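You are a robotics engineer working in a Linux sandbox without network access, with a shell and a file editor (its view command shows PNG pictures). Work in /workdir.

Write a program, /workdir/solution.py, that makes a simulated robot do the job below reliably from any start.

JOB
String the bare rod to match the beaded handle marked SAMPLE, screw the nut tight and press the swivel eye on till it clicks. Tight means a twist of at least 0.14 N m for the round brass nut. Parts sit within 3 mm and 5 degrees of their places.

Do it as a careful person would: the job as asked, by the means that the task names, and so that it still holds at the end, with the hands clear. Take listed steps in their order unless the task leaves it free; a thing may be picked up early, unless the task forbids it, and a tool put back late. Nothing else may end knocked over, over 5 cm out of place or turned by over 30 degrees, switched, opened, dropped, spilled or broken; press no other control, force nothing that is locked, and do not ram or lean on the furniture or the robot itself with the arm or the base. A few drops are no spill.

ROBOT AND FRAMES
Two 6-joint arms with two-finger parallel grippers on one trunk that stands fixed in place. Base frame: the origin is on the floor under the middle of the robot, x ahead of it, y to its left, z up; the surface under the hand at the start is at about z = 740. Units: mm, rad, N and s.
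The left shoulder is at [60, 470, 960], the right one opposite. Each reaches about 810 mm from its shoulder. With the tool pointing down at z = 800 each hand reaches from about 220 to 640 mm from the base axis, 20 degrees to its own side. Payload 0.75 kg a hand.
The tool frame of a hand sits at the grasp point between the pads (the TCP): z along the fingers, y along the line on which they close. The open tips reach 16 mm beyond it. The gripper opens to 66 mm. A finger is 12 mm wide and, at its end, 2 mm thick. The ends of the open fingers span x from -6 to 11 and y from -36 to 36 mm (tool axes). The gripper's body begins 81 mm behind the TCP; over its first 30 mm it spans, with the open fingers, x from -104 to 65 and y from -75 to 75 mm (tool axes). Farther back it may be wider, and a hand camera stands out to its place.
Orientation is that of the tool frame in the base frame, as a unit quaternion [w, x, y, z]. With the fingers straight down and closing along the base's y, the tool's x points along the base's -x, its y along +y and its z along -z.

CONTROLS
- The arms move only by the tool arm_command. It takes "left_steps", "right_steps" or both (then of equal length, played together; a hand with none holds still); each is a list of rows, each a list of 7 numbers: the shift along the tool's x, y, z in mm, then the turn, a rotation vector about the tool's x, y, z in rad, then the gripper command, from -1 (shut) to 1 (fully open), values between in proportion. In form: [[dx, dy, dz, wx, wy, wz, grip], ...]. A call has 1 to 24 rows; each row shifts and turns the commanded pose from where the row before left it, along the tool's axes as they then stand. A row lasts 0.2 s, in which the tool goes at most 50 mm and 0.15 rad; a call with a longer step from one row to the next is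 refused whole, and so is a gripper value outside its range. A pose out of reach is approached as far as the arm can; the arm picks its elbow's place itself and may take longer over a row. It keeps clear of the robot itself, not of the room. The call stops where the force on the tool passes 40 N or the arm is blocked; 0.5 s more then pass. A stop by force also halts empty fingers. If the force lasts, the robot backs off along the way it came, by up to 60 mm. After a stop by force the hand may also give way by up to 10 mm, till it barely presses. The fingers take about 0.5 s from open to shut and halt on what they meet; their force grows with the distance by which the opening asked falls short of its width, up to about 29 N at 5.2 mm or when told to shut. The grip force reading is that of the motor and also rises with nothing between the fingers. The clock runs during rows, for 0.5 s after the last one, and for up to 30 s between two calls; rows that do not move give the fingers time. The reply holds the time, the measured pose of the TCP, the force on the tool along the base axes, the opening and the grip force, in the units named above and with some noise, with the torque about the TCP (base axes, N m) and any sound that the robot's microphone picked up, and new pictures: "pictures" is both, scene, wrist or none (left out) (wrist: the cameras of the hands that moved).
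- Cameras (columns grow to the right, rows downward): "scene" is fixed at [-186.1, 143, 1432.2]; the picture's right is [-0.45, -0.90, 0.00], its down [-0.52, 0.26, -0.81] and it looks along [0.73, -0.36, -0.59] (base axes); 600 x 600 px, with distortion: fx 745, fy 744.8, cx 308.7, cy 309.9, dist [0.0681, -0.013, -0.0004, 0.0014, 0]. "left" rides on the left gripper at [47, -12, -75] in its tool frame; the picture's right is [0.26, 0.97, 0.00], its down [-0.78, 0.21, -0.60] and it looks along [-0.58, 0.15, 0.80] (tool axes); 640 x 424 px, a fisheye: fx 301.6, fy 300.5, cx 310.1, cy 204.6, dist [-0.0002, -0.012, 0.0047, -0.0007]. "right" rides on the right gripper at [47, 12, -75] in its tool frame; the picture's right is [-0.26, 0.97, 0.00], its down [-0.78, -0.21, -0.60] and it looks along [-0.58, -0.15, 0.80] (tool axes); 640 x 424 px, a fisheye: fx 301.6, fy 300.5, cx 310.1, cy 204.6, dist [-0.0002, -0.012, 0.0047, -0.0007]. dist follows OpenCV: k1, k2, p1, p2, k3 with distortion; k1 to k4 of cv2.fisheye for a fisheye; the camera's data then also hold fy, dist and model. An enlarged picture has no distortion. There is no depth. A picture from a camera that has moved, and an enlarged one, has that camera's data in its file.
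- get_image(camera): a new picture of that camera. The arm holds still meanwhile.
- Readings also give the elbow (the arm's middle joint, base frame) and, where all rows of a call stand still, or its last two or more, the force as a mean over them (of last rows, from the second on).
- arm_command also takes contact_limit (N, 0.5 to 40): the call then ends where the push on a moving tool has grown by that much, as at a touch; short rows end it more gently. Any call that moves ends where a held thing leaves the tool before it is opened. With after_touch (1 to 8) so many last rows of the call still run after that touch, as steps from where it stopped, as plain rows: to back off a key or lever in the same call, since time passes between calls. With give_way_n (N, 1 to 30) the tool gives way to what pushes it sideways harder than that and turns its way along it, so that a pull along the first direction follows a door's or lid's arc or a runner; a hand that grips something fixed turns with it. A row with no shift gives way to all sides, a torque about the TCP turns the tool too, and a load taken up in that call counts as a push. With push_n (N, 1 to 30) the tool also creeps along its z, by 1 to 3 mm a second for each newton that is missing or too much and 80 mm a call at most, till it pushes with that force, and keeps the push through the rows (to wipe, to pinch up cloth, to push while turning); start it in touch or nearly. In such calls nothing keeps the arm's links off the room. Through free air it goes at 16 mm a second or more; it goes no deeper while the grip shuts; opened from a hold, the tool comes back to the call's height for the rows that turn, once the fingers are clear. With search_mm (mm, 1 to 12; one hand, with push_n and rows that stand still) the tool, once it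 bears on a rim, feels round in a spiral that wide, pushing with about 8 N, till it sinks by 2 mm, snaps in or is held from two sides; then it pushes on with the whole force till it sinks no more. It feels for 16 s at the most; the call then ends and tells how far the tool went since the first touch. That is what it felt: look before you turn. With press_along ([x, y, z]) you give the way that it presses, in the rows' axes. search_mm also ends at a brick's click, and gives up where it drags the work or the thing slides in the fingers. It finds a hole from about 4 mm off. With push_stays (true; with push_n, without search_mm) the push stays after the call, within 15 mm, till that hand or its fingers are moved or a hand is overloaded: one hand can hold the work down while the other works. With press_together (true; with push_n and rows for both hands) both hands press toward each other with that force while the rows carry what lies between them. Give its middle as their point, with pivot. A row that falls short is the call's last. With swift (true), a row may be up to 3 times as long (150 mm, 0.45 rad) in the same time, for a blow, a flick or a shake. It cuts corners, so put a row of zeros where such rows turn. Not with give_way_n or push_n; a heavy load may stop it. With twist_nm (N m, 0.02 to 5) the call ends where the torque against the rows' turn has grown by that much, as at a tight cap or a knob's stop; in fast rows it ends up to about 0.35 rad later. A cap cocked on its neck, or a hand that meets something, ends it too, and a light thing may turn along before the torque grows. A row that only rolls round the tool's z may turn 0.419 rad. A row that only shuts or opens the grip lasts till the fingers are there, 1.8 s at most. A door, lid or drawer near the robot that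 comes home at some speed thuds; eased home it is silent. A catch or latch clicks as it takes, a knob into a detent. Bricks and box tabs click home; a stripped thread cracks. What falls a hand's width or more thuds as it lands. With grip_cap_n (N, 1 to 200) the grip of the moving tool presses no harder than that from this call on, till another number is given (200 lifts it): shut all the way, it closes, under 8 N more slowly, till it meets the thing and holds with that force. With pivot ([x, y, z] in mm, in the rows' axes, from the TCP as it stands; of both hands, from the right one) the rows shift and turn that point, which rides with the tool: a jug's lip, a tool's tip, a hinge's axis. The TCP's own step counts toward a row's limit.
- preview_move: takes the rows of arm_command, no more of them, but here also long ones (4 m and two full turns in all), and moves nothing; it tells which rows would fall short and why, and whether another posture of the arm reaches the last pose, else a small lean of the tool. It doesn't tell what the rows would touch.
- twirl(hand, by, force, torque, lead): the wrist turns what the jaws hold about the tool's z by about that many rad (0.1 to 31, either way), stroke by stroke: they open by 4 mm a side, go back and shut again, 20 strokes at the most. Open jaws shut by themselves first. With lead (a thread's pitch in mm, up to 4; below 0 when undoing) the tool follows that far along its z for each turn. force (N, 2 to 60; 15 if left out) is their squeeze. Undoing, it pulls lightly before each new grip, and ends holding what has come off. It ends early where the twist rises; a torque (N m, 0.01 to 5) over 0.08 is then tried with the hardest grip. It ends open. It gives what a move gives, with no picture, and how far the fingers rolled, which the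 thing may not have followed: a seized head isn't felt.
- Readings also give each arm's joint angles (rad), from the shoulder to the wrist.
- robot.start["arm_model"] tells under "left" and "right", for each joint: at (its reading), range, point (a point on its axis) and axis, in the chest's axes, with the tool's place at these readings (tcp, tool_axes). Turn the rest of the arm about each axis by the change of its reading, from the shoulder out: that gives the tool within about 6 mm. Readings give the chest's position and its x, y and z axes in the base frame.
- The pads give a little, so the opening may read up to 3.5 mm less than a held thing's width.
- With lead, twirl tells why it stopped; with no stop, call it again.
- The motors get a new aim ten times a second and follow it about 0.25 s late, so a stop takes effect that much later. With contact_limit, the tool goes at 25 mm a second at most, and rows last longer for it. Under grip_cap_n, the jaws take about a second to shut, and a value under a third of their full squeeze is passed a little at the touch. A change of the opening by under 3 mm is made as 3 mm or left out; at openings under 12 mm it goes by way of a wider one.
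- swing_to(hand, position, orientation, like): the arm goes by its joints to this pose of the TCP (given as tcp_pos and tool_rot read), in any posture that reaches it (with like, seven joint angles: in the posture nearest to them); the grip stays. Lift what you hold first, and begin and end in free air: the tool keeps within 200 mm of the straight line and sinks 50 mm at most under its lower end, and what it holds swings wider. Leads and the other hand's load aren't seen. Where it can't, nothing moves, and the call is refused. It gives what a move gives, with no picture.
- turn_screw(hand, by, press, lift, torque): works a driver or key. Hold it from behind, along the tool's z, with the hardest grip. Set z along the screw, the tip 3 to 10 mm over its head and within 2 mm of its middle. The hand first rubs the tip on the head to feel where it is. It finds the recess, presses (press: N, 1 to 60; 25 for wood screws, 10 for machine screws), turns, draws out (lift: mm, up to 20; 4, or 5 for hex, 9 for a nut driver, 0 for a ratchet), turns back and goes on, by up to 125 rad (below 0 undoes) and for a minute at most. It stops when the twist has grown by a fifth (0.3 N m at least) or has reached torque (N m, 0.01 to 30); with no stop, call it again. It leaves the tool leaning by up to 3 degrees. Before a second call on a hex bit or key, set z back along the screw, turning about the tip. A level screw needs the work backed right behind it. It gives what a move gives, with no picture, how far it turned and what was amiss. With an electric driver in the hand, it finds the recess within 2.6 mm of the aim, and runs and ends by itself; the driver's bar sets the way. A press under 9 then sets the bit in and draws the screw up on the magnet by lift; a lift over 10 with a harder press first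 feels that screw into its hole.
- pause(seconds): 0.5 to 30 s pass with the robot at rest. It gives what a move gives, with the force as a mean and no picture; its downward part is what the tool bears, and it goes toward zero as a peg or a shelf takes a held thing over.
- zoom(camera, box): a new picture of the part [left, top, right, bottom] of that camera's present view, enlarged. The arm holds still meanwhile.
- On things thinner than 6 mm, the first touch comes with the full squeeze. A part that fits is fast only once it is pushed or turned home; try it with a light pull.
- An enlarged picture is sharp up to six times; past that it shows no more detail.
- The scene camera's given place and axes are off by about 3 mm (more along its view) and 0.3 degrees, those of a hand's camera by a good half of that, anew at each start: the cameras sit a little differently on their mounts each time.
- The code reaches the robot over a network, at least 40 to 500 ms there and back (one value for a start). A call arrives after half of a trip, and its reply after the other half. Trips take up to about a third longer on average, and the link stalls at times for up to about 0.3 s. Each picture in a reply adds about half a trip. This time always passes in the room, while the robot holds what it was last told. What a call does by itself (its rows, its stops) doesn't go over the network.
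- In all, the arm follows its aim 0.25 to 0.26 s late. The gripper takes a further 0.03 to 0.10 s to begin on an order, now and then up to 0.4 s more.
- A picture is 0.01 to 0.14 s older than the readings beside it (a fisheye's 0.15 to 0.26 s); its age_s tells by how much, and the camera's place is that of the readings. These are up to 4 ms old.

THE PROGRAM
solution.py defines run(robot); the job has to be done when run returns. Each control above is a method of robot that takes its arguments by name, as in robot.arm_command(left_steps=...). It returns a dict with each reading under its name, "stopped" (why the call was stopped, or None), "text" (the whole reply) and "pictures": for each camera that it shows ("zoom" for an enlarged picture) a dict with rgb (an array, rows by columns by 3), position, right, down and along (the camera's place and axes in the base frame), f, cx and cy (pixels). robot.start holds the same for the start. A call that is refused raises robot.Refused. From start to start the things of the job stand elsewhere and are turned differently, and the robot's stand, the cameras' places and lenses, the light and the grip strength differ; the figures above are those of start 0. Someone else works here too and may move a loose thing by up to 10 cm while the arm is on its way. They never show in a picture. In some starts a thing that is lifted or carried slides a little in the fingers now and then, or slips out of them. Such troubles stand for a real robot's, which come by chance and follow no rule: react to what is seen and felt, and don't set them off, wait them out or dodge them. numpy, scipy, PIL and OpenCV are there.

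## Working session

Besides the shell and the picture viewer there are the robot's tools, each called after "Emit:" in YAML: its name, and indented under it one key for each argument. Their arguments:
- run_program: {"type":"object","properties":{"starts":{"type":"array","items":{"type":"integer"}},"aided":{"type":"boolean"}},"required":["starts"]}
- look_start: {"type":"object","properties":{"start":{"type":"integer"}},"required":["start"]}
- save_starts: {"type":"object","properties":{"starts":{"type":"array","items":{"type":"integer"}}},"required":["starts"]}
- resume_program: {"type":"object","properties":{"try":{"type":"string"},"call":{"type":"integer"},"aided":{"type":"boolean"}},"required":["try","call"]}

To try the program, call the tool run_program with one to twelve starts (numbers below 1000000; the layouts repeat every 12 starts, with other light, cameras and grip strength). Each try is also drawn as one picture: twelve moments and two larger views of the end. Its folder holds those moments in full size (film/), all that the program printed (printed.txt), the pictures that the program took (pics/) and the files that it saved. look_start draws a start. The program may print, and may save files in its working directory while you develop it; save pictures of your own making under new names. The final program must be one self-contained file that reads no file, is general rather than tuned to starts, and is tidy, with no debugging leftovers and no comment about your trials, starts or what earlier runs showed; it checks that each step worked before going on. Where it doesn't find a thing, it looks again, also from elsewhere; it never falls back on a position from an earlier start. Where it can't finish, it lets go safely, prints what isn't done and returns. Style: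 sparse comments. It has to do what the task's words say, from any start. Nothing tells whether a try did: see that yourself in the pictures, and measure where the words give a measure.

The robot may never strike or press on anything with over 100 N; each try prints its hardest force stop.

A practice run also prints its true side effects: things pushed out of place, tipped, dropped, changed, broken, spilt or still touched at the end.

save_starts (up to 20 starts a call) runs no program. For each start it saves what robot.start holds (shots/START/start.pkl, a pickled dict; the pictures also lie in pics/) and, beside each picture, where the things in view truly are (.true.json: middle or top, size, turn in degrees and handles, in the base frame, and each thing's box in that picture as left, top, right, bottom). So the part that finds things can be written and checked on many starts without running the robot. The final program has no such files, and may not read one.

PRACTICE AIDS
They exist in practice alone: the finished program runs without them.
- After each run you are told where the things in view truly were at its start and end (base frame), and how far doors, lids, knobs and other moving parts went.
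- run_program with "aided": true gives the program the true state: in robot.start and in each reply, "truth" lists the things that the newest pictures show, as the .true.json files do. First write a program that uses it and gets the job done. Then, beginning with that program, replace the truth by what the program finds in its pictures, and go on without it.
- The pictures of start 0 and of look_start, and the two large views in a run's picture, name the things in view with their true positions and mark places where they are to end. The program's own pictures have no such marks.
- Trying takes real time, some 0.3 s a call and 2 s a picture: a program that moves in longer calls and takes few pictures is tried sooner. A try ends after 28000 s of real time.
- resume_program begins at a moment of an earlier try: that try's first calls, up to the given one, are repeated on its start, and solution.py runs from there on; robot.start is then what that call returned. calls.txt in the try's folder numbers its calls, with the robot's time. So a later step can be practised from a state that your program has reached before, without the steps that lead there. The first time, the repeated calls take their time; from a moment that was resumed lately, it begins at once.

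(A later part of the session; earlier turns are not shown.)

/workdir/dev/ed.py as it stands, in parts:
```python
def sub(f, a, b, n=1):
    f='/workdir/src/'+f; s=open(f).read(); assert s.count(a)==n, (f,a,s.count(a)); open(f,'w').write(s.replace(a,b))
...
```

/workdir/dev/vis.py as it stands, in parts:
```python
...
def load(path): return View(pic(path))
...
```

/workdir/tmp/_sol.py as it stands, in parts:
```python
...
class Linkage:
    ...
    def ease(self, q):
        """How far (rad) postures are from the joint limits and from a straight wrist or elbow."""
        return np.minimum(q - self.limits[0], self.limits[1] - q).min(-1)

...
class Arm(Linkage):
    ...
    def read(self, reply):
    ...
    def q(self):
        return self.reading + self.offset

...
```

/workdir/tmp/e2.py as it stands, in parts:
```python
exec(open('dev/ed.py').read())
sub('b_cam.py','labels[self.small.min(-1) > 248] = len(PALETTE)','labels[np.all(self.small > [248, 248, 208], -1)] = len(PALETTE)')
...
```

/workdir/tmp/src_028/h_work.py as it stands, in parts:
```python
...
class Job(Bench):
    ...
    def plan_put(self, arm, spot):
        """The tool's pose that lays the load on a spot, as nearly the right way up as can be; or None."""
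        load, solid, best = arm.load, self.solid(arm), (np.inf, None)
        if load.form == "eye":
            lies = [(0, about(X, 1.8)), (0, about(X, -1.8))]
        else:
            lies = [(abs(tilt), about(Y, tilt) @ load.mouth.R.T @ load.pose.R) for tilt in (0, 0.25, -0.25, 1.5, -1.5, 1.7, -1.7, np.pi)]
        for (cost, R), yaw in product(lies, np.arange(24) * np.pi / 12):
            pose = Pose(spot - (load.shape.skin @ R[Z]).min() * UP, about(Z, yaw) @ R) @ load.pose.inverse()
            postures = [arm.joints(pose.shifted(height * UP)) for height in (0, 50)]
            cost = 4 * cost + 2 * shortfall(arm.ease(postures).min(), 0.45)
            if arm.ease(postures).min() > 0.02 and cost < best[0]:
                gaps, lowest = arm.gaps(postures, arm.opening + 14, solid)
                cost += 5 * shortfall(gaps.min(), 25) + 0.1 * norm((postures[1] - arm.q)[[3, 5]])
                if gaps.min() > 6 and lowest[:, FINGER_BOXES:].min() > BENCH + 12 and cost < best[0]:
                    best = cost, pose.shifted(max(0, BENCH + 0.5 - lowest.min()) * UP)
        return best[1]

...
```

```bash
cd /workdir && sed -n 330,489p src/h_work.py; cat src/f_room.py
```

```text
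                return
            arm.set_jaws(34.0)
        raise Setback("the fingers missed the nut")

    def stroke(self, twist, slow=True):
        """Grips the nut and turns it; returns whether the given twist (N m) was reached."""
        arm = self.main
        sweep, pace, pads = (0.45, 0.04, (3, 0, 16)) if slow else (2.65, 0.4, (1.2, 0, 16))
        self.grip_nut(-sweep, pads)
        stopped = arm.roll(sweep, pace, twist_nm=twist)
        dbg('  stroke', REC.n, twist, (stopped or '')[:70], arm.q[5] + sweep, arm.opening, arm.tool(pads) - self.tip, arm.moment)
        reached = stopped and "torque" in stopped and arm.holds(SHAPES["nut"])
        arm.set_jaws(34.0)
        return reached

    def find_nut(self, nut):
        """Looks at the nut from just above the rod; returns how far it has yet to go down."""
        arm = self.main
        self.go(arm, arm.upright(self.tip + 14 * UP, 0))
        if not self.spot(arm.look(nut.pose.p, 30), nut):
            raise Setback("the nut is not seen on the rod")
        self.tip[:2] = nut.pose.p[:2]
        return nut.pose.p[Z] - (self.tip[Z] - 14.5)

    def tighten(self, nut):
        self.main.jaws = 36.0
        self.find_nut(nut)
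        self.main.line(self.main.upright(self.tip - 12 * UP, 0, (0, 0, 16)), 5)
        for _ in range(14):
            if self.stroke(0.1, slow=False):
                self.stroke(0.23)
                if any(self.stroke(twist) for twist in (0.2, 0.18, 0.16)):
                    break
        else:
            raise Setback("the nut does not come tight")
        self.lift_clear(self.main)
        nut.pose.p[Z] = self.tip[Z] - 13.5
        if self.find_nut(nut) > 3:
            raise Setback("the nut has not gone down")
        self.stack, self.top = self.tip[Z] - 10, CROWN

    # -- the eye

    def comes_off(self):
        """Pulls lightly at the gripped eye, and sees whether its socket parts from the end cup."""
        arm, tool = self.main, self.main.tool
        cup, socket = tool([(12, 2, 45), (12, 2, 16)])
        before = arm.look((cup + socket) / 2, 22)
        arm.settle(tool.shifted(4.5 * UP), across=3, along=1.5, pace=2, tries=3)
        after = arm.look((cup + socket) / 2, 22)
        dbg('  lift', arm.tool.p - tool.p, arm.force)
        arm.line(tool.shifted(-2 * UP), 2, learn=0)
        zoomed = max(np.arange(0.97, 1.09, 0.01), key=lambda zoomed: track(before, after, zoomed, cup, (30, 12))[0])
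        parted = track(before, after, zoomed, cup, (30, 12))[1] - track(before, after, zoomed, socket, (12, 3))[1]
        dbg('  pull', REC.n, parted)
        return norm(parted) > 0.8

    def press(self, eye):
        """Takes the eye's ring between the fingers and presses on its socket with their ends."""
        arm = self.main
        arm.jaws = 40.0
        for height in (48, 28):
            roll = (arm.azimuth(eye.pose.p) - np.arctan2(*eye.pose.R[1::-1, X]) + np.pi / 2) % np.pi - np.pi / 2
            pose = arm.upright(eye.pose.p + height * UP, roll)
            self.go(arm, pose) if height > 40 else arm.line(pose, 6)
            if not self.spot(arm.look(eye.skin.mean(0), 35), eye):
                raise Setback("the eye is not seen on the rod")
        arm.jaws = 22.0
        arm.settle(arm.upright(eye.pose.p + 8.5 * UP, roll), pace=4)
        arm.set_jaws(0.0, 6)
        dbg('  ring', REC.n, arm.opening)
        if not 2 < arm.opening < 8:
            raise Setback("the fingers missed the eye's ring")
        arm.line(arm.tool.shifted(-2 * UP), 2, learn=0)
        aim, per_newton, arm.heard = arm.aim, arm.jacobian(arm.q, arm.tool(ENDS))[Z] / JOINT_STIFFNESS, []
        for force in range(6, 46, 3):
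            arm.send([aim - force * per_newton] * 2)
            dbg('  press', REC.n, force, arm.force, arm.tool(ENDS) - eye.pose.p, arm.opening)
            clicked = any(word in sound for sound in arm.heard for word in ("click", "snap"))
            if clicked or norm(arm.force) > 33:
                break
        arm.send(list(np.linspace(arm.aim, aim, 5)))
        if not clicked and self.comes_off():
            raise Setback("the eye did not click")
        arm.set_jaws(30.0)
        self.lift_clear(arm)

    # -- setbacks

    def lift_clear(self, arm):
        ends = arm.tool(ENDS)
        at_rod = self.tip is not None and norm((ends - self.tip)[:2]) < 30
        rise = (max(self.tip[Z], self.stack) + 22 if at_rod else BENCH + 50) - ends[Z]
        if rise > 3:
            arm.line(arm.in_reach(arm.tool.shifted(rise * UP)), 6, learn=0)

    def take_stock(self):
        reply = self.robot.pause(seconds=0.5)
        for arm in self.arms:
            arm.read(reply)
            if arm.load and arm.opening < 4:
                arm.load, self.lost = None, arm.tool.p

    def recover(self):
        """Frees the hands after a setback, and looks where a part has gone missing."""
        self.take_stock()
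        for arm in self.arms:
            if not arm.load and arm.jaws == 0:
                arm.let_go()
            self.lift_clear(arm)
        if self.lost is not None:
            self.last_seen, self.lost = self.lost, None
            self.look_down(self.last_seen)

    def attempt(self, step, *details, tries=12):
        reason = None
        for _ in range(tries):
            try:
                if reason:
                    self.recover()
                return step(*details)
            except (Setback, self.robot.Refused, np.linalg.LinAlgError, cv2.error) as trouble:
                reason = trouble
                dbg('SETBACK', REC.n, trouble)
                save(self)
        raise Stuck(reason)

    def leave(self):
        self.lost = None
        self.recover()
        for arm in self.arms:
            if arm.load:
                self.put_down(arm)
        for arm in self.arms:
            self.park(arm)


def run(robot):
    job = Job(robot)
    to_do = ["string the rod", "tighten the nut", "press the eye on"]
    try:
        job.attempt(job.raise_hands, tries=2)
        beads = [Part(colour, FORMS[colour][0]) for colour in job.attempt(job.survey, tries=3)]
        for part in (Part("brass", "cup", up=1), *beads, Part("brass", "cup", up=-1)):
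            job.attempt(job.string, part)
            save(job)
        for part, fasten in ((Part("brass", "nut"), job.tighten), (Part("brass", "eye", up=1), job.press)):
            to_do.pop(0)
            job.attempt(job.string, part)
            save(job)
            job.attempt(fasten, part, tries=4)
            save(job)
    except Stuck as reason:
        print(f"Not done: {', '.join(to_do)} ({reason}).")
    try:
        job.attempt(job.leave, tries=3)
    except Stuck as reason:
        print(f"The hands could not be taken clear ({reason}).")


# ---------------------------------------------------------------- the room and the ways through it

def balls(points, radius):
    points = np.reshape(points, (-1, 3))
    return np.column_stack([points, np.full(len(points), radius)])


DECK_EDGE = np.array([180.0, 0.0, 833.0])
DECK = np.vstack([balls([DECK_EDGE + (-0.8 * r, y, -0.8 * r - down) for y in np.arange(-600, 601, 1.2 * r)], r) for r, down in ((10, 0), (30, 25))])


def stand_balls(foot):
    slabs = [(PLATE, PLATE[Z]), (BLOCK, BLOCK[Z]), (BLOCK, 30)]
    return balls([foot + (x, y, z - 3) for (a, b, _), z in slabs for x in np.linspace(2.5 - a, a - 2.5, int(a / 2.5))
                  for y in np.linspace(2.5 - b, b - 2.5, int(b / 2.5)) if min(a - abs(x), b - abs(y)) < (20 if z == PLATE[Z] else 3)], 3.3)


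def post_balls(place, top, radius, bottom=BENCH + 40):
    return balls([(*place[:2], z) for z in np.arange(top - radius / 2, bottom, -radius * 0.7)], radius)


class Grasp:
    """A way to take a part: the tool's axes, its place relative to the part's middle, and the opening to come with."""

    def __init__(self, R, offset, opening, cost):
        self.R, self.offset, self.opening, self.cost = R, offset, opening, cost

    def over(self, part, height=0.0):
        return Pose(part.pose.p + self.offset + height * square_to(self.R[:, Y], UP), self.R)


def grips(part):
    """Tool axes and offsets that put the pads on a part's round wall, clear of what it rests on, and how poor each is."""
    axis = UP if part.flat else part.axis
    on_end = axis[Z] > 0.5
    normal = axis if on_end else UP
    depth = min(7.0, (-part.shape.foot if on_end else part.shape.radius - 1.5) - 1.4)
    level = heading(0) if part.flat else unit(np.cross(axis, UP))
    around, skew, lean = (v.reshape(-1, 1) for v in np.meshgrid(np.arange(48) * np.pi / 24, np.arange(-2, 3) * depth / 50, np.arange(-14, 15) * 0.07))
    y = unit(np.cos(around) * level + np.sin(around) * np.cross(axis, level) + skew * axis)
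    z = np.cos(lean) * square_to(y, -UP) + np.sin(lean) * np.cross(y, square_to(y, -UP))
    x = np.cross(y, z)
    slant = -x @ normal[:, None]
    aside = 3 * np.clip(slant / 0.4, -1, 1)
    ends = ((4.75 - abs(aside)) * abs(slant) - depth) * square_to(y, normal) - aside * x
    floor = part.shape.foot if part.flat else part.skin[:, Z].min() - part.pose.p[Z]
    lift = np.maximum(0, floor + 1.3 - ends[:, Z] + 4.75 * abs(x[:, Z]) + (part.shape.radius + 8) * abs(y[:, Z]))
    good = (abs(y[:, Z]) < 0.55) & (lift < 0.7 * depth)
    axes = np.stack([x, y, z], -1)
    return axes[good], (ends + np.outer(lift, UP) - axes @ ENDS)[good], (8 * abs(skew[:, 0]) + 2 * lift / depth)[good]


def shortfall(value, wanted):
    return np.maximum(0.0, 1 - value / wanted) ** 2


def plan_grasp(arm, part, solid, maybe, bias, slack=0.0, near=None):
    """The best way to take a part among solid balls, shunning the `maybe` balls; bias(axes) adds costs of its own."""
    axes, offsets, costs = grips(part)
    heights = np.array([[0], [20], [45], [80]]) * square_to(axes[..., Y], UP)[:, None]
    ways = arm.joints(Pose(part.pose.p + offsets[:, None] + heights, axes[:, None]))
    ease, q = np.minimum(arm.ease(ways), 3 * (ways[..., 2] - 0.2)).min(1), ways[:, 0]
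    costs += bias(axes) + 1.5 * np.arccos(-axes[:, Z, Z].clip(-1)) ** 2 + 2 * shortfall(ease, 0.45) + 0.06 * q[:, 5] ** 2 + 0.05 * q[:, 3] ** 2
    if part.flat:
        costs += 2 * shortfall(np.linalg.norm((offsets + axes @ arm.mount.p)[:, :2], axis=1) / 140, 2 * GLARE_ANGLE)
    if near is not None:
        costs += 0.3 * abs(q - near)[:, [3, 5]].sum(1)
    best, width = None, 2 * part.shape.radius
    hoop = balls(part.pose(part.shape.skin[part.shape.skin[:, Z] > 8]) if part.form == "eye" else [], 0)
    for k in sorted(np.flatnonzero(ease > 0), key=lambda k: costs[k]):
        cost, postures = costs[k], ways[k]
        if best and cost > best.cost:
            break
        gaps = arm.gaps(postures[:1], width + 9, solid)[0]
        if gaps.min() + slack < 0.3 or best and cost + 5 * shortfall(gaps[:, FINGER_BOXES:].min(), 32) > best.cost:
            continue
        cost += 3 * shortfall(arm.gaps(postures[:1], width + 2, hoop)[0].min(), 1.5)
        cost += 2 * shortfall(sight_gap(arm.pose(postures[2])(arm.mount.p), part.pose.p, solid), 12)
        for spare in (16, 9):
            gaps, lowest = arm.gaps(postures, width + spare, solid)
            fingers, body = gaps[:, :FINGER_BOXES].min() + slack, gaps[:, FINGER_BOXES:].min()
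            if fingers < 0.3 or body + slack < 3 or lowest[:, FINGER_BOXES:].min() < BENCH + 14:
                continue
            total = (cost + 0.04 * (16 - spare) + 3 * shortfall(fingers, 7) + 5 * shortfall(body, 32)
                     + 2 * shortfall(arm.gaps(postures[:1], width + spare, maybe)[0].min(), 5))
            if not best or total < best.cost:
                best = Grasp(axes[k], offsets[k], width + spare, total)
            if total - cost < 0.25:
                break
    return best


def sight_gap(eye, point, solid):
    """How near the line of sight passes to any ball, leaving out its last stretch."""
    along, length = unit(point - eye), norm(point - eye)
    ahead = np.clip((solid[:, :3] - eye) @ along, 0, length - 25)
    return float((np.linalg.norm(solid[:, :3] - eye - ahead[:, None] * along, axis=1) - solid[:, 3]).min(initial=60))


def plan_view(arm, point, direction, distance, solid):
    """A pose from which the hand camera sees a point, about along this direction and from this far; or None."""
    gaze = unit([-0.26, -0.07 * np.sign(arm.mount.p[Y]), 1])
    ways = []
    for yaw, lean, roll, far in product(np.arange(-4, 5) * 0.35, np.arange(-3, 6) * 0.17, (-0.7, 0, 0.7), (0.8, 1, 1.3, 1.7)):
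        R = leaning(arm.azimuth(point) + yaw, lean, roll)
        cost = 6 * angle(R @ gaze, direction) ** 2 + abs(far - 1) + 0.1 * roll ** 2 + 0.1 * yaw ** 2
        ways.append((cost, Pose(point - R @ (far * distance * gaze + arm.mount.p), R)))
    best = (np.inf, None)
    for cost, pose in sorted(ways, key=lambda way: way[0]):
        if cost > best[0]:
            break
        q = arm.joints(pose)
        if arm.ease(q) > 0.15 and headroom(arm, q[None], solid)[0] > 30:
            others = solid[np.linalg.norm(solid[:, :2] - point[:2], axis=1) > 10]
            cost += 2 * shortfall(sight_gap(pose(arm.mount.p), point, others), 25)
            best = min(best, (cost, pose), key=lambda way: way[0])
    return best[1]


def subdivide(arm, corners, pace):
    postures = [corners[0]]
    for a, b in zip(corners, corners[1:]):
        origins, axes = arm.links(np.linspace(a, b, 5))
        length = max(np.linalg.norm(np.diff(path, axis=0), axis=1).sum() for path in (*origins[:2], 250 * axes[0][..., X], 250 * axes[0][..., Y]))
        postures += list(np.linspace(a, b, int(length / pace) + 2)[1:])
    return np.array(postures)


def headroom(arm, postures, solid):
    """For each posture, how far the arm and its load are from everything."""
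    gaps, lowest = arm.gaps(postures, max(arm.jaws, arm.opening), solid)
    room = np.minimum(gaps, lowest - BENCH - 8).min(1)
    if arm.load:
        origins, axes = arm.links(postures)
        middle = origins[0] + axes[0] @ arm.load.pose.p
        nearest = (np.linalg.norm(middle[:, None] - solid[:, :3], axis=-1) - solid[:, 3]).min(1)
        room = np.minimum(room, np.minimum(nearest, middle[:, Z] - BENCH - 8) - arm.load.shape.extent)
    return room


def plan_way(arm, goal, solid):
    """Postures at the corners of a way from where the arm is to a goal posture."""
    start = arm.q
    ends = headroom(arm, np.array([start, goal]), solid)

    def cost(vias):
        if any(arm.ease(via) < min(0.0, arm.ease(start), arm.ease(goal)) for via in vias):
            return np.inf, 0.0
        postures = subdivide(arm, [start, *vias, goal], 20)
        steps = np.arange(len(postures))
        wanted = np.minimum(35, np.minimum(ends[0] + 2 * steps, ends[1] + 2 * steps[::-1]))
        room = headroom(arm, postures, solid)
        return len(postures) + (np.maximum(wanted - room, 0) ** 2).sum() / 8, (room - np.minimum(wanted - 4, wanted * 0.55)).min()

    def detours(q):
        raised = q + np.array([0, -1, 0, 0, 1, 0]) * max(0.1, (BENCH + 330 - arm.pose(q).p[Z]) / 480)
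        tucked = [arm.joints(Pose([*(arm.shoulder + 290 * heading(q[0]))[:2], z], leaning(q[0], 0, q[5] / 2)))
                  for z in (max(arm.pose(q).p[Z], BENCH + 110), BENCH + 330)]
        above = arm.joints(Pose([*arm.pose(q).p[:2], BENCH + 330], arm.pose(q).R))
        return q, np.clip(raised, *arm.limits), np.r_[q[0], raised[1], q[2:]], above, *tucked

    best, vias = cost([]), []
    if best[0] > len(subdivide(arm, [start, goal], 20)) + 2:
        pairs = [(len(subdivide(arm, [start, *pair, goal], 20)), pair) for pair in product(detours(start), detours(goal))]
        for length, pair in sorted(pairs, key=lambda entry: entry[0]):
            if length < best[0] and (tried := cost(pair))[0] < best[0]:
                best, vias = tried, pair
        vias = np.array(vias) if len(vias) else np.linspace(start, goal, 4)[1:3]
        chance = np.random.default_rng(0)
        for attempt in range(200):
            if attempt > 12 and best[1] > 0:
                break
            other = vias + chance.normal(0, 0.15, vias.shape) * chance.integers(0, 2, vias.shape)
            if (tried := cost(other))[0] < best[0]:
                best, vias = tried, other
    if best[1] < 0:
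        raise Setback(f"no clear way for the {arm.name} arm")
    return [start, *vias, goal]


def travel(arm, pose, solid):
    """Takes the tool to a pose round whatever is in the way, the slower the nearer it comes to things."""
    goal = arm.joints(pose)
    if arm.ease(goal) < -0.04:
        raise Setback(f"the {arm.name} arm can't go there")
    arm.take_aim()
    if abs(goal - arm.q).max() < 0.025:
        return
    postures = subdivide(arm, plan_way(arm, goal, solid), 8)
    pace = np.interp(np.arange(len(postures)), np.arange(0, len(postures), 3), np.clip(headroom(arm, postures[::3], solid) - 8, 9, 32))
    clock = np.cumsum(8 / np.minimum(pace, 10 + 4 * np.arange(len(postures))[::-1]))
    ticks = np.linspace(clock[0], clock[-1], int(clock[-1] - clock[0]) + 2)[1:]
    arm.follow(list(np.column_stack([np.interp(ticks, clock, joint) for joint in postures.T])))
```

```bash
cd /workdir && grep -n -A6 "limits =\|def ease\|def in_reach" src/d_kin.py; python3 - <<'EOF'
import pickle
for n,name,kw,r in pickle.load(open('/workdir/runs/028_start20/log.pkl','rb')):
    if n in (183,184,185,186,486,487,488,489): print(n,name,r.get('right_joint angles'),r.get('left_joint angles'))
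EOF
```

```text
30:        self.limits = np.sort(np.array(model["range"])[self.index].T * self.sign + self.zero, axis=0)
31-        self.limits[0, 2], self.limits[0, 4] = 0.05, 0.25
32-        self.limits[:, 5] += 0.12, -0.12
33-
34-    def azimuth(self, point):
35-        return float(np.arctan2(point[1] - self.shoulder[1], point[0] - self.shoulder[0]))
36-
--
71:    def ease(self, q):
72-        """How far (rad) postures are from the joint limits and from a straight wrist or elbow."""
73-        return np.minimum(q - self.limits[0], self.limits[1] - q).min(-1)
74-
75:    def in_reach(self, pose):
76-        """The pose, leaning out about the fingers' ends as far as the reach asks for."""
77-        ends = pose(ENDS)
78-        leans = (pose.turned(turn(lean * heading(self.azimuth(ends) - np.pi / 2)), ends) for lean in np.arange(0, 0.6, 0.01))
79-        return next((leant for leant in leans if self.joints(leant)[2] > 0.4), pose)
80-
81-    def upright(self, point, roll, local=ENDS):
183 arm_command [-0.346, 0.867, 0.0, 0.274, 0.134, 2.101, 0.351] [-0.447, -0.311, 0.0, 1.813, -0.035, 1.618, -0.01]
184 arm_command [-0.396, 0.885, 0.0, 0.244, 0.143, 2.114, 0.361] [-0.447, -0.311, 0.0, 1.813, -0.035, 1.618, -0.01]
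185 zoom None None
186 arm_command [-0.396, 0.866, 0.0, 0.258, 0.138, 2.133, 0.351] [-0.447, -0.311, 0.0, 1.813, -0.035, 1.618, -0.01]
486 arm_command [-0.469, -0.309, 0.0, 1.819, -0.014, 1.644, 0.017] [0.07, 0.906, 0.0, 0.29, 0.311, 2.047, 1.993]
487 zoom None None
488 pause [-0.469, -0.312, 0.0, 1.822, -0.012, 1.644, 0.017] [0.07, 0.909, 0.0, 0.283, 0.312, 2.049, 1.995]
489 arm_command [-0.469, -0.312, 0.0, 1.822, -0.012, 1.644, 0.017] [0.037, 0.906, 0.0, 0.232, 0.304, 2.093, 1.906]
```

```bash
cd /workdir && python3 - <<'EOF'
exec(open('dev/ed.py').read())
sub('f_room.py','if arm.ease(q) > 0.15 and headroom','if arm.ease(q) > 0.15 and q[2] > 0.36 and headroom')
sub('h_work.py','if arm.ease(postures).min() > 0.02 and cost < best[0]:','if arm.ease(postures).min() > 0.02 and min(q[2] for q in postures) > 0.3 and cost < best[0]:')
EOF
./mk.sh && python3 -c "import solution"
```

```text
(no output)
```

Emit:
run_program:
  starts: [20,26,14,15,24,25,27,28,29,38,42,43]

```text
start 20: the program ran to its end; ended at 1184 s after 638 calls; force stops 0; side effects: none; picture: runs/030_start20/film.png
truly, at the start (base frame, mm): brass end cup middle [554.0, 157.0, 746.0], turned -76.0 degrees; brown bead middle [588.0, -386.0, 757.0], turned -138.0 degrees; cream spacer middle [552.0, 20.0, 752.0], turned 73.0 degrees; black bead middle [635.0, -200.0, 752.0], turned 99.0 degrees; teal spacer middle [645.0, -428.0, 744.0], turned -48.0 degrees; long red bead middle [316.0, -427.0, 755.0], turned 9.0 degrees; teal spacer middle [609.0, -56.0, 744.0], turned -91.0 degrees; black bead middle [364.0, -327.0, 749.0], turned -90.0 degrees; cream spacer middle [720.0, -323.0, 744.0], turned 131.0 degrees; brown bead middle [483.0, -54.0, 757.0], turned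 125.0 degrees; brass end cup middle [455.0, -425.0, 754.0], turned 90.0 degrees; round brass nut middle [601.0, -282.0, 752.0], turned 107.0 degrees; swivel eye middle [475.0, -220.0, 750.0], turned -29.0 degrees; yellow bead middle [410.0, -68.0, 757.0], turned 75.0 degrees; bare handle rod middle [465.0, -170.0, 860.0], turned -90.0 degrees; letter e type block middle [445.0, 243.0, 764.0], turned -90.0 degrees
truly, at the end (base frame, mm): brass end cup middle [464.0, -170.0, 801.0], turned -115.0 degrees; brown bead middle [465.0, -170.0, 816.0], turned -121.0 degrees; cream spacer middle [465.0, -170.0, 919.0], turned 112.0 degrees; black bead middle [465.0, -170.0, 906.0], turned 96.0 degrees; teal spacer middle [465.0, -170.0, 855.0], turned -20.0 degrees; long red bead middle [465.0, -170.0, 874.0], turned -50.0 degrees; teal spacer middle [465.0, -170.0, 893.0], turned -88.0 degrees; black bead middle [465.0, -170.0, 842.0], turned -165.0 degrees; cream spacer middle [465.0, -170.0, 829.0], turned 167.0 degrees; brown bead middle [465.0, -170.0, 932.0], turned 111.0 degrees; brass end cup middle [465.0, -170.0, 947.0], turned 111.0 degrees; round brass nut middle [465.0, -170.0, 957.0], turned 107.0 degrees; swivel eye middle [465.0, -170.0, 983.0], turned -173.0 degrees; blue clamp frame middle [415.0, 550.0, 756.0], turned -90.0 degrees; frame rest middle [415.0, 550.0, 747.0], turned -90.0 degrees; type holder middle [553.0, 550.0, 758.0], turned -90.0 degrees

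start 26: the program ran to its end; ended at 777 s after 388 calls; force stops 0; side effects: none; picture: runs/030_start26/film.png
truly, at the start (base frame, mm): brass end cup middle [343.0, 77.0, 746.0], turned 125.0 degrees; brown bead middle [280.0, -179.0, 749.0], turned -138.0 degrees; cream spacer middle [599.0, -13.0, 752.0], turned 162.0 degrees; black bead middle [342.0, -168.0, 749.0], turned -20.0 degrees; teal spacer middle [553.0, -36.0, 750.0], turned 98.0 degrees; long red bead middle [477.0, -74.0, 755.0], turned -153.0 degrees; teal spacer middle [649.0, -118.0, 744.0], turned 97.0 degrees; black bead middle [730.0, -302.0, 749.0], turned 12.0 degrees; cream spacer middle [391.0, -213.0, 744.0], turned 14.0 degrees; brown bead middle [402.0, 155.0, 749.0], turned 11.0 degrees; brass end cup middle [456.0, -440.0, 754.0], turned 89.0 degrees; round brass nut middle [600.0, -165.0, 744.0], turned -104.0 degrees; swivel eye middle [466.0, -219.0, 749.0], turned 165.0 degrees; bare handle rod middle [465.0, -170.0, 860.0], turned -90.0 degrees; yellow bead middle [486.0, 7.0, 757.0], turned 83.0 degrees; letter e type block middle [445.0, 243.0, 764.0], turned -90.0 degrees
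truly, at the end (base frame, mm): brass end cup middle [465.0, -170.0, 801.0], turned 97.0 degrees; brown bead middle [465.0, -169.0, 816.0], turned -71.0 degrees; cream spacer middle [801.0, -227.0, 744.0], turned 61.0 degrees; black bead middle [465.0, -169.0, 842.0], turned -33.0 degrees; teal spacer middle [465.0, -170.0, 855.0], turned 83.0 degrees; long red bead middle [465.0, -170.0, 874.0], turned 49.0 degrees; teal spacer middle [465.0, -170.0, 893.0], turned 124.0 degrees; black bead middle [465.0, -169.0, 906.0], turned 42.0 degrees; cream spacer middle [465.0, -169.0, 829.0], turned 154.0 degrees; brown bead middle [402.0, 155.0, 749.0], turned 11.0 degrees; brass end cup middle [456.0, -440.0, 754.0], turned 89.0 degrees; round brass nut middle [600.0, -165.0, 744.0], turned -104.0 degrees; swivel eye middle [466.0, -219.0, 749.0], turned 165.0 degrees; blue clamp frame middle [415.0, 550.0, 756.0], turned -90.0 degrees; frame rest middle [415.0, 550.0, 747.0], turned -90.0 degrees; type holder middle [553.0, 550.0, 758.0], turned -90.0 degrees
Not done: string the rod, tighten the nut, press the eye on (the cream spacer can't be reached).

start 14: the program ran to its end; ended at 893 s after 487 calls; force stops 0; side effects: none; picture: runs/030_start14/film.png
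truly, at the start (base frame, mm): brass end cup middle [343.0, 77.0, 746.0], turned 125.0 degrees; brown bead middle [280.0, -179.0, 749.0], turned -138.0 degrees; cream spacer middle [599.0, -13.0, 752.0], turned 162.0 degrees; black bead middle [342.0, -168.0, 749.0], turned -20.0 degrees; teal spacer middle [553.0, -36.0, 750.0], turned 98.0 degrees; long red bead middle [477.0, -74.0, 755.0], turned -153.0 degrees; teal spacer middle [649.0, -118.0, 744.0], turned 97.0 degrees; black bead middle [730.0, -302.0, 749.0], turned 12.0 degrees; cream spacer middle [391.0, -213.0, 744.0], turned 14.0 degrees; brown bead middle [402.0, 155.0, 749.0], turned 11.0 degrees; brass end cup middle [456.0, -440.0, 754.0], turned 89.0 degrees; round brass nut middle [600.0, -165.0, 744.0], turned -104.0 degrees; swivel eye middle [466.0, -219.0, 749.0], turned 165.0 degrees; bare handle rod middle [465.0, -170.0, 860.0], turned -90.0 degrees; letter e type block middle [445.0, 243.0, 764.0], turned -90.0 degrees; yellow bead middle [486.0, 7.0, 757.0], turned 83.0 degrees
truly, at the end (base frame, mm): brass end cup middle [465.0, -170.0, 801.0], turned 112.0 degrees; brown bead middle [465.0, -170.0, 816.0], turned -68.0 degrees; cream spacer middle [465.0, -170.0, 919.0], turned -141.0 degrees; black bead middle [465.0, -170.0, 842.0], turned -31.0 degrees; teal spacer middle [465.0, -170.0, 855.0], turned -98.0 degrees; long red bead middle [465.0, -170.0, 874.0], turned -88.0 degrees; teal spacer middle [465.0, -170.0, 893.0], turned 152.0 degrees; black bead middle [465.0, -170.0, 906.0], turned -47.0 degrees; cream spacer middle [465.0, -170.0, 829.0], turned -126.0 degrees; brown bead middle [465.0, -170.0, 932.0], turned 33.0 degrees; brass end cup middle [465.0, -170.0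, 947.0], turned 109.0 degrees; round brass nut middle [465.0, -170.0, 957.0], turned -108.0 degrees; swivel eye middle [465.0, -170.0, 983.0], turned 172.0 degrees; blue clamp frame middle [415.0, 550.0, 756.0], turned -90.0 degrees; frame rest middle [415.0, 550.0, 747.0], turned -90.0 degrees; type holder middle [553.0, 550.0, 758.0], turned -90.0 degrees

start 15: the program ran to its end; ended at 956 s after 504 calls; force stops 0; side effects: none; picture: runs/030_start15/film.png
truly, at the start (base frame, mm): brass end cup middle [309.0, 0.0, 750.0], turned -15.0 degrees; brown bead middle [543.0, -201.0, 749.0], turned -6.0 degrees; cream spacer middle [451.0, -50.0, 752.0], turned 100.0 degrees; black bead middle [592.0, -85.0, 749.0], turned 4.0 degrees; teal spacer middle [354.0, -477.0, 744.0], turned -9.0 degrees; long red bead middle [530.0, -429.0, 763.0], turned 63.0 degrees; teal spacer middle [391.0, -202.0, 744.0], turned -71.0 degrees; black bead middle [344.0, -265.0, 749.0], turned -117.0 degrees; cream spacer middle [680.0, -408.0, 744.0], turned 48.0 degrees; brown bead middle [675.0, -150.0, 749.0], turned 76.0 degrees; brass end cup middle [455.0, -425.0, 754.0], turned 90.0 degrees; round brass nut middle [488.0, -506.0, 744.0], turned 12.0 degrees; swivel eye middle [345.0, 163.0, 746.0], turned -15.0 degrees; bare handle rod middle [465.0, -170.0, 860.0], turned -90.0 degrees; bead board middle [405.0, 8.0, 744.0], turned -80.0 degrees; yellow bead middle [356.0, -61.0, 757.0], turned 100.0 degrees
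truly, at the end (base frame, mm): brass end cup middle [465.0, -170.0, 801.0], turned -69.0 degrees; brown bead middle [465.0, -170.0, 816.0], turned -9.0 degrees; cream spacer middle [465.0, -170.0, 919.0], turned 77.0 degrees; black bead middle [465.0, -170.0, 906.0], turned 80.0 degrees; teal spacer middle [465.0, -170.0, 855.0], turned 134.0 degrees; long red bead middle [465.0, -170.0, 874.0], turned 63.0 degrees; teal spacer middle [465.0, -170.0, 893.0], turned -123.0 degrees; black bead middle [465.0, -170.0, 842.0], turned 175.0 degrees; cream spacer middle [465.0, -170.0, 829.0], turned 34.0 degrees; brown bead middle [465.0, -170.0, 932.0], turned 137.0 degrees; brass end cup middle [465.0, -170.0, 947.0], turned 80.0 degrees; round brass nut middle [465.0, -170.0, 957.0], turned -1.0 degrees; swivel eye middle [465.0, -170.0, 983.0], turned -180.0 degrees; blue clamp frame middle [415.0, 550.0, 756.0], turned -90.0 degrees; frame rest middle [415.0, 550.0, 747.0], turned -90.0 degrees; type holder middle [553.0, 550.0, 758.0], turned -90.0 degrees

start 24: the program ran to its end; ended at 1125 s after 610 calls; force stops 0; side effects: none; picture: runs/030_start24/film.png
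truly, at the start (base frame, mm): brass end cup middle [644.0, -267.0, 746.0], turned -97.0 degrees; brown bead middle [392.0, -328.0, 749.0], turned 155.0 degrees; cream spacer middle [551.0, -338.0, 744.0], turned 40.0 degrees; black bead middle [630.0, -212.0, 749.0], turned 133.0 degrees; teal spacer middle [294.0, -385.0, 744.0], turned -106.0 degrees; long red bead middle [591.0, -464.0, 763.0], turned -78.0 degrees; teal spacer middle [259.0, -187.0, 744.0], turned -104.0 degrees; black bead middle [536.0, -635.0, 749.0], turned -150.0 degrees; cream spacer middle [516.0, -129.0, 752.0], turned -31.0 degrees; brown bead middle [444.0, -400.0, 757.0], turned -37.0 degrees; brass end cup middle [455.0, -525.0, 754.0], turned 90.0 degrees; round brass nut middle [574.0, -259.0, 744.0], turned -22.0 degrees; swivel eye middle [573.0, 78.0, 746.0], turned 134.0 degrees; bare handle rod middle [465.0, -270.0, 860.0], turned -90.0 degrees; finished sample handle middle [650.0, -355.0, 875.0], turned -90.0 degrees; letter e type block middle [445.0, 143.0, 764.0], turned -90.0 degrees
truly, at the end (base frame, mm): brass end cup middle [465.0, -270.0, 801.0], turned -56.0 degrees; brown bead middle [465.0, -270.0, 816.0], turned 180.0 degrees; cream spacer middle [465.0, -270.0, 919.0], turned 15.0 degrees; black bead middle [465.0, -270.0, 906.0], turned 122.0 degrees; teal spacer middle [465.0, -270.0, 855.0], turned -31.0 degrees; long red bead middle [465.0, -270.0, 874.0], turned -49.0 degrees; teal spacer middle [465.0, -270.0, 893.0], turned -38.0 degrees; black bead middle [465.0, -270.0, 842.0], turned -112.0 degrees; cream spacer middle [465.0, -270.0, 829.0], turned -22.0 degrees; brown bead middle [465.0, -270.0, 932.0], turned -22.0 degrees; brass end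 cup middle [465.0, -270.0, 947.0], turned 121.0 degrees; round brass nut middle [465.0, -270.0, 957.0], turned -154.0 degrees; swivel eye middle [465.0, -270.0, 983.0], turned 174.0 degrees; blue clamp frame middle [415.0, 450.0, 756.0], turned -90.0 degrees; frame rest middle [415.0, 450.0, 747.0], turned -90.0 degrees; pink spacer middle [515.0, -465.0, 752.0], turned 90.0 degrees

start 25: the program ran to its end; ended at 965 s after 574 calls; force stops 0; side effects: none; picture: runs/030_start25/film.png
truly, at the start (base frame, mm): brass end cup middle [283.0, 138.0, 746.0], turned 96.0 degrees; brown bead middle [533.0, -166.0, 749.0], turned 23.0 degrees; cream spacer middle [303.0, 80.0, 744.0], turned -96.0 degrees; black bead middle [559.0, -70.0, 749.0], turned -55.0 degrees; teal spacer middle [439.0, -155.0, 744.0], turned -41.0 degrees; long red bead middle [584.0, 72.0, 763.0], turned 175.0 degrees; teal spacer middle [517.0, 134.0, 752.0], turned 145.0 degrees; black bead middle [370.0, -233.0, 757.0], turned 0.0 degrees; cream spacer middle [357.0, 81.0, 744.0], turned -58.0 degrees; brown bead middle [365.0, -100.0, 749.0], turned -101.0 degrees; brass end cup middle [395.0, -352.0, 754.0], turned 91.0 degrees; round brass nut middle [498.0, -418.0, 744.0], turned -89.0 degrees; swivel eye middle [408.0, -12.0, 746.0], turned 95.0 degrees; bare handle rod middle [465.0, -70.0, 860.0], turned -90.0 degrees; pink spacer middle [454.0, -291.0, 752.0], turned 91.0 degrees; finished sample handle middle [650.0, -155.0, 875.0], turned -90.0 degrees
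truly, at the end (base frame, mm): brass end cup middle [465.0, -70.0, 801.0], turned 2.0 degrees; brown bead middle [465.0, -71.0, 816.0], turned 26.0 degrees; cream spacer middle [465.0, -70.0, 919.0], turned -142.0 degrees; black bead middle [465.0, -70.0, 906.0], turned -50.0 degrees; teal spacer middle [465.0, -71.0, 855.0], turned -111.0 degrees; long red bead middle [465.0, -71.0, 874.0], turned -148.0 degrees; teal spacer middle [465.0, -71.0, 893.0], turned 175.0 degrees; black bead middle [465.0, -71.0, 842.0], turned 149.0 degrees; cream spacer middle [465.0, -71.0, 829.0], turned -102.0 degrees; brown bead middle [465.0, -70.0, 932.0], turned -26.0 degrees; brass end cup middle [465.0, -70.0, 947.0], turned -63.0 degrees; round brass nut middle [465.0, -70.0, 957.0], turned -36.0 degrees; swivel eye middle [465.0, -70.0, 983.0], turned 179.0 degrees; blue clamp frame middle [415.0, 650.0, 756.0], turned -90.0 degrees; frame rest middle [415.0, 650.0, 747.0], turned -90.0 degrees; letter a type block middle [445.0, 447.0, 764.0], turned -90.0 degrees

start 27: the program ran to its end; ended at 928 s after 513 calls; force stops 0; side effects: none; picture: runs/030_start27/film.png
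truly, at the start (base frame, mm): brass end cup middle [309.0, 0.0, 750.0], turned -15.0 degrees; brown bead middle [543.0, -201.0, 749.0], turned -6.0 degrees; cream spacer middle [451.0, -50.0, 752.0], turned 100.0 degrees; black bead middle [592.0, -85.0, 749.0], turned 4.0 degrees; teal spacer middle [354.0, -477.0, 744.0], turned -9.0 degrees; long red bead middle [530.0, -429.0, 763.0], turned 63.0 degrees; teal spacer middle [391.0, -202.0, 744.0], turned -71.0 degrees; black bead middle [344.0, -265.0, 749.0], turned -117.0 degrees; cream spacer middle [680.0, -408.0, 744.0], turned 48.0 degrees; brown bead middle [675.0, -150.0, 749.0], turned 76.0 degrees; brass end cup middle [455.0, -425.0, 754.0], turned 90.0 degrees; round brass nut middle [488.0, -506.0, 744.0], turned 12.0 degrees; swivel eye middle [345.0, 163.0, 746.0], turned -15.0 degrees; bare handle rod middle [465.0, -170.0, 860.0], turned -90.0 degrees; bead board middle [405.0, 8.0, 744.0], turned -80.0 degrees; yellow bead middle [356.0, -61.0, 757.0], turned 100.0 degrees
truly, at the end (base frame, mm): brass end cup middle [466.0, -170.0, 801.0], turned 139.0 degrees; brown bead middle [465.0, -170.0, 816.0], turned 5.0 degrees; cream spacer middle [465.0, -170.0, 919.0], turned 78.0 degrees; black bead middle [465.0, -170.0, 906.0], turned 7.0 degrees; teal spacer middle [465.0, -170.0, 855.0], turned 120.0 degrees; long red bead middle [465.0, -170.0, 874.0], turned 60.0 degrees; teal spacer middle [465.0, -170.0, 893.0], turned -121.0 degrees; black bead middle [465.0, -170.0, 842.0], turned -165.0 degrees; cream spacer middle [465.0, -170.0, 829.0], turned 51.0 degrees; brown bead middle [465.0, -170.0, 932.0], turned 145.0 degrees; brass end cup middle [465.0, -170.0, 947.0], turned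 142.0 degrees; round brass nut middle [465.0, -170.0, 957.0], turned 31.0 degrees; swivel eye middle [465.0, -170.0, 983.0], turned 68.0 degrees; blue clamp frame middle [415.0, 550.0, 756.0], turned -90.0 degrees; frame rest middle [415.0, 550.0, 747.0], turned -90.0 degrees; type holder middle [553.0, 550.0, 758.0], turned -90.0 degrees

start 28: the program ran to its end; ended at 1181 s after 650 calls; force stops 0; side effects: none; picture: runs/030_start28/film.png
truly, at the start (base frame, mm): brass end cup middle [572.0, 72.0, 754.0], turned 160.0 degrees; brown bead middle [548.0, -139.0, 749.0], turned 154.0 degrees; cream spacer middle [561.0, 233.0, 750.0], turned -105.0 degrees; black bead middle [414.0, -41.0, 752.0], turned -86.0 degrees; teal spacer middle [597.0, -57.0, 744.0], turned 138.0 degrees; long red bead middle [681.0, -279.0, 755.0], turned -70.0 degrees; teal spacer middle [420.0, 270.0, 744.0], turned 158.0 degrees; black bead middle [557.0, -395.0, 749.0], turned -108.0 degrees; cream spacer middle [498.0, 9.0, 744.0], turned 87.0 degrees; brown bead middle [636.0, 131.0, 749.0], turned -96.0 degrees; brass end cup middle [455.0, -325.0, 754.0], turned 90.0 degrees; round brass nut middle [298.0, -131.0, 744.0], turned 38.0 degrees; swivel eye middle [252.0, 68.0, 746.0], turned 103.0 degrees; bare handle rod middle [465.0, -70.0, 860.0], turned -90.0 degrees; yellow bead middle [441.0, 77.0, 757.0], turned 91.0 degrees; bead board middle [500.0, 139.0, 744.0], turned -89.0 degrees
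truly, at the end (base frame, mm): brass end cup middle [465.0, -70.0, 801.0], turned 129.0 degrees; brown bead middle [465.0, -70.0, 816.0], turned 151.0 degrees; cream spacer middle [465.0, -70.0, 919.0], turned 69.0 degrees; black bead middle [465.0, -70.0, 906.0], turned -24.0 degrees; long red bead middle [465.0, -70.0, 874.0], turned -27.0 degrees; teal spacer middle [465.0, -70.0, 893.0], turned -74.0 degrees; black bead middle [465.0, -70.0, 842.0], turned -43.0 degrees; cream spacer middle [465.0, -70.0, 829.0], turned 32.0 degrees; brown bead middle [465.0, -70.0, 932.0], turned 163.0 degrees; brass end cup middle [465.0, -70.0, 947.0], turned 41.0 degrees; round brass nut middle [465.0, -70.0, 957.0], turned 90.0 degrees; swivel eye middle [465.0, -70.0, 983.0], turned 59.0 degrees; blue clamp frame middle [415.0, 650.0, 756.0], turned -90.0 degrees; frame rest middle [415.0, 650.0, 747.0], turned -90.0 degrees; letter a type block middle [445.0, 447.0, 764.0], turned -90.0 degrees; type holder middle [552.0, 650.0, 758.0], turned -90.0 degrees

start 29: the program ran to its end; ended at 913 s after 492 calls; force stops 0; side effects: none; picture: runs/030_start29/film.png
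truly, at the start (base frame, mm): brass end cup middle [550.0, -27.0, 754.0], turned -160.0 degrees; brown bead middle [572.0, -237.0, 749.0], turned 175.0 degrees; cream spacer middle [572.0, -333.0, 744.0], turned -179.0 degrees; black bead middle [682.0, -195.0, 749.0], turned 81.0 degrees; teal spacer middle [294.0, -385.0, 744.0], turned -86.0 degrees; long red bead middle [308.0, -491.0, 755.0], turned 32.0 degrees; teal spacer middle [458.0, -52.0, 752.0], turned -109.0 degrees; black bead middle [570.0, -601.0, 753.0], turned 32.0 degrees; cream spacer middle [663.0, -459.0, 744.0], turned -44.0 degrees; brown bead middle [349.0, -194.0, 749.0], turned -149.0 degrees; brass end cup middle [451.0, -570.0, 754.0], turned 94.0 degrees; round brass nut middle [403.0, -328.0, 744.0], turned -80.0 degrees; swivel eye middle [361.0, 23.0, 746.0], turned -96.0 degrees; bare handle rod middle [465.0, -270.0, 860.0], turned -90.0 degrees; letter e type block middle [445.0, 143.0, 764.0], turned -90.0 degrees; letter d type block middle [505.0, 143.0, 764.0], turned -90.0 degrees
truly, at the end (base frame, mm): brass end cup middle [465.0, -270.0, 801.0], turned -127.0 degrees; brown bead middle [465.0, -270.0, 932.0], turned 71.0 degrees; cream spacer middle [465.0, -270.0, 919.0], turned 173.0 degrees; black bead middle [465.0, -270.0, 906.0], turned 104.0 degrees; teal spacer middle [465.0, -270.0, 855.0], turned -23.0 degrees; long red bead middle [465.0, -270.0, 874.0], turned 8.0 degrees; teal spacer middle [465.0, -270.0, 893.0], turned -153.0 degrees; black bead middle [465.0, -270.0, 842.0], turned 175.0 degrees; cream spacer middle [465.0, -270.0, 829.0], turned -71.0 degrees; brown bead middle [465.0, -270.0, 816.0], turned -169.0 degrees; brass end cup middle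 [465.0, -270.0, 947.0], turned 126.0 degrees; round brass nut middle [465.0, -270.0, 957.0], turned -169.0 degrees; swivel eye middle [465.0, -270.0, 983.0], turned -169.0 degrees; blue clamp frame middle [415.0, 450.0, 756.0], turned -90.0 degrees; frame rest middle [415.0, 450.0, 747.0], turned -90.0 degrees; pink spacer middle [507.0, -506.0, 752.0], turned 94.0 degrees

start 38: the program ran to its end; ended at 919 s after 506 calls; force stops 0; side effects: none; picture: runs/030_start38/film.png
truly, at the start (base frame, mm): brass end cup middle [343.0, 77.0, 746.0], turned 125.0 degrees; brown bead middle [280.0, -179.0, 749.0], turned -138.0 degrees; cream spacer middle [599.0, -13.0, 752.0], turned 162.0 degrees; black bead middle [342.0, -168.0, 749.0], turned -20.0 degrees; teal spacer middle [553.0, -36.0, 750.0], turned 98.0 degrees; long red bead middle [477.0, -74.0, 755.0], turned -153.0 degrees; teal spacer middle [649.0, -118.0, 744.0], turned 97.0 degrees; black bead middle [730.0, -302.0, 749.0], turned 12.0 degrees; cream spacer middle [391.0, -213.0, 744.0], turned 14.0 degrees; brown bead middle [402.0, 155.0, 749.0], turned 11.0 degrees; brass end cup middle [456.0, -440.0, 754.0], turned 89.0 degrees; round brass nut middle [600.0, -165.0, 744.0], turned -104.0 degrees; swivel eye middle [466.0, -219.0, 749.0], turned 165.0 degrees; bare handle rod middle [465.0, -170.0, 860.0], turned -90.0 degrees; yellow bead middle [486.0, 7.0, 757.0], turned 83.0 degrees; letter e type block middle [445.0, 243.0, 764.0], turned -90.0 degrees
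truly, at the end (base frame, mm): brass end cup middle [464.0, -170.0, 801.0], turned 106.0 degrees; brown bead middle [465.0, -170.0, 816.0], turned -46.0 degrees; cream spacer middle [465.0, -170.0, 919.0], turned -135.0 degrees; black bead middle [465.0, -170.0, 842.0], turned -14.0 degrees; teal spacer middle [465.0, -170.0, 855.0], turned 144.0 degrees; long red bead middle [465.0, -170.0, 874.0], turned -127.0 degrees; teal spacer middle [465.0, -170.0, 893.0], turned 124.0 degrees; black bead middle [465.0, -170.0, 906.0], turned -50.0 degrees; cream spacer middle [465.0, -170.0, 829.0], turned -66.0 degrees; brown bead middle [465.0, -170.0, 932.0], turned 32.0 degrees; brass end cup middle [465.0, -170.0, 947.0], turned 118.0 degrees; round brass nut middle [465.0, -170.0, 957.0], turned -115.0 degrees; swivel eye middle [465.0, -170.0, 983.0], turned 163.0 degrees; blue clamp frame middle [415.0, 550.0, 756.0], turned -90.0 degrees; frame rest middle [415.0, 550.0, 747.0], turned -90.0 degrees; type holder middle [553.0, 550.0, 758.0], turned -90.0 degrees

start 42: the program ran to its end; ended at 986 s after 576 calls; force stops 1, the hardest at 40 N; side effects: none; picture: runs/030_start42/film.png
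truly, at the start (base frame, mm): brass end cup middle [578.0, 161.0, 754.0], turned -4.0 degrees; brown bead middle [517.0, -210.0, 757.0], turned 16.0 degrees; cream spacer middle [549.0, -139.0, 744.0], turned -34.0 degrees; black bead middle [284.0, 132.0, 749.0], turned -126.0 degrees; teal spacer middle [486.0, -375.0, 752.0], turned -96.0 degrees; long red bead middle [334.0, 42.0, 755.0], turned 11.0 degrees; teal spacer middle [499.0, 233.0, 750.0], turned -101.0 degrees; black bead middle [628.0, -290.0, 749.0], turned 110.0 degrees; cream spacer middle [589.0, -61.0, 744.0], turned 162.0 degrees; brown bead middle [482.0, -151.0, 749.0], turned 176.0 degrees; brass end cup middle [398.0, -344.0, 754.0], turned 85.0 degrees; round brass nut middle [393.0, -102.0, 744.0], turned 109.0 degrees; swivel eye middle [312.0, -18.0, 746.0], turned -152.0 degrees; bare handle rod middle [465.0, -70.0, 860.0], turned -90.0 degrees; pink spacer middle [463.0, -289.0, 752.0], turned 85.0 degrees; bead board middle [463.0, -289.0, 744.0], turned -95.0 degrees
truly, at the end (base frame, mm): brass end cup middle [464.0, -70.0, 801.0], turned -116.0 degrees; brown bead middle [465.0, -70.0, 932.0], turned 57.0 degrees; cream spacer middle [465.0, -70.0, 829.0], turned -42.0 degrees; black bead middle [465.0, -70.0, 906.0], turned -175.0 degrees; teal spacer middle [465.0, -70.0, 855.0], turned -8.0 degrees; long red bead middle [465.0, -70.0, 874.0], turned -7.0 degrees; teal spacer middle [465.0, -70.0, 893.0], turned -26.0 degrees; black bead middle [465.0, -70.0, 842.0], turned 146.0 degrees; cream spacer middle [465.0, -70.0, 919.0], turned 166.0 degrees; brown bead middle [465.0, -70.0, 816.0], turned 152.0 degrees; brass end cup middle [465.0, -70.0, 947.0], turned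 14.0 degrees; round brass nut middle [465.0, -70.0, 957.0], turned -173.0 degrees; swivel eye middle [465.0, -70.0, 983.0], turned 103.0 degrees; blue clamp frame middle [415.0, 650.0, 756.0], turned -90.0 degrees; frame rest middle [415.0, 650.0, 747.0], turned -90.0 degrees; letter a type block middle [445.0, 447.0, 764.0], turned -90.0 degrees

start 43: the program ran to its end; ended at 815 s after 478 calls; force stops 0; side effects: none; picture: runs/030_start43/film.png
truly, at the start (base frame, mm): brass end cup middle [379.0, 47.0, 746.0], turned -176.0 degrees; brown bead middle [526.0, -205.0, 749.0], turned 107.0 degrees; cream spacer middle [614.0, -424.0, 744.0], turned 14.0 degrees; black bead middle [573.0, -173.0, 753.0], turned 59.0 degrees; teal spacer middle [424.0, -370.0, 744.0], turned 9.0 degrees; long red bead middle [550.0, -345.0, 755.0], turned 116.0 degrees; teal spacer middle [606.0, -244.0, 744.0], turned -177.0 degrees; black bead middle [544.0, -280.0, 749.0], turned 106.0 degrees; cream spacer middle [357.0, -276.0, 744.0], turned -104.0 degrees; brown bead middle [644.0, -113.0, 749.0], turned -6.0 degrees; brass end cup middle [409.0, -583.0, 754.0], turned 93.0 degrees; round brass nut middle [482.0, -366.0, 744.0], turned 152.0 degrees; swivel eye middle [548.0, 76.0, 746.0], turned 158.0 degrees; bare handle rod middle [465.0, -270.0, 860.0], turned -90.0 degrees; yellow bead middle [455.0, -135.0, 757.0], turned 90.0 degrees; letter e type block middle [445.0, 143.0, 764.0], turned -90.0 degrees
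truly, at the end (base frame, mm): brass end cup middle [465.0, -270.0, 801.0], turned 174.0 degrees; brown bead middle [465.0, -270.0, 816.0], turned -39.0 degrees; cream spacer middle [465.0, -270.0, 919.0], turned 67.0 degrees; black bead middle [466.0, -270.0, 842.0], turned -111.0 degrees; teal spacer middle [465.0, -270.0, 855.0], turned 81.0 degrees; long red bead middle [465.0, -270.0, 874.0], turned -167.0 degrees; teal spacer middle [465.0, -270.0, 893.0], turned 132.0 degrees; black bead middle [465.0, -270.0, 906.0], turned 62.0 degrees; cream spacer middle [465.0, -270.0, 829.0], turned -102.0 degrees; brown bead middle [465.0, -270.0, 932.0], turned 47.0 degrees; brass end cup middle [465.0, -270.0, 947.0], turned 116.0 degrees; round brass nut middle [465.0, -270.0, 957.0], turned -85.0 degrees; swivel eye middle [465.0, -270.0, 983.0], turned 176.0 degrees; blue clamp frame middle [415.0, 450.0, 756.0], turned -90.0 degrees; pink spacer middle [466.0, -520.0, 752.0], turned 93.0 degrees; bead board middle [466.0, -520.0, 744.0], turned -87.0 degrees
```

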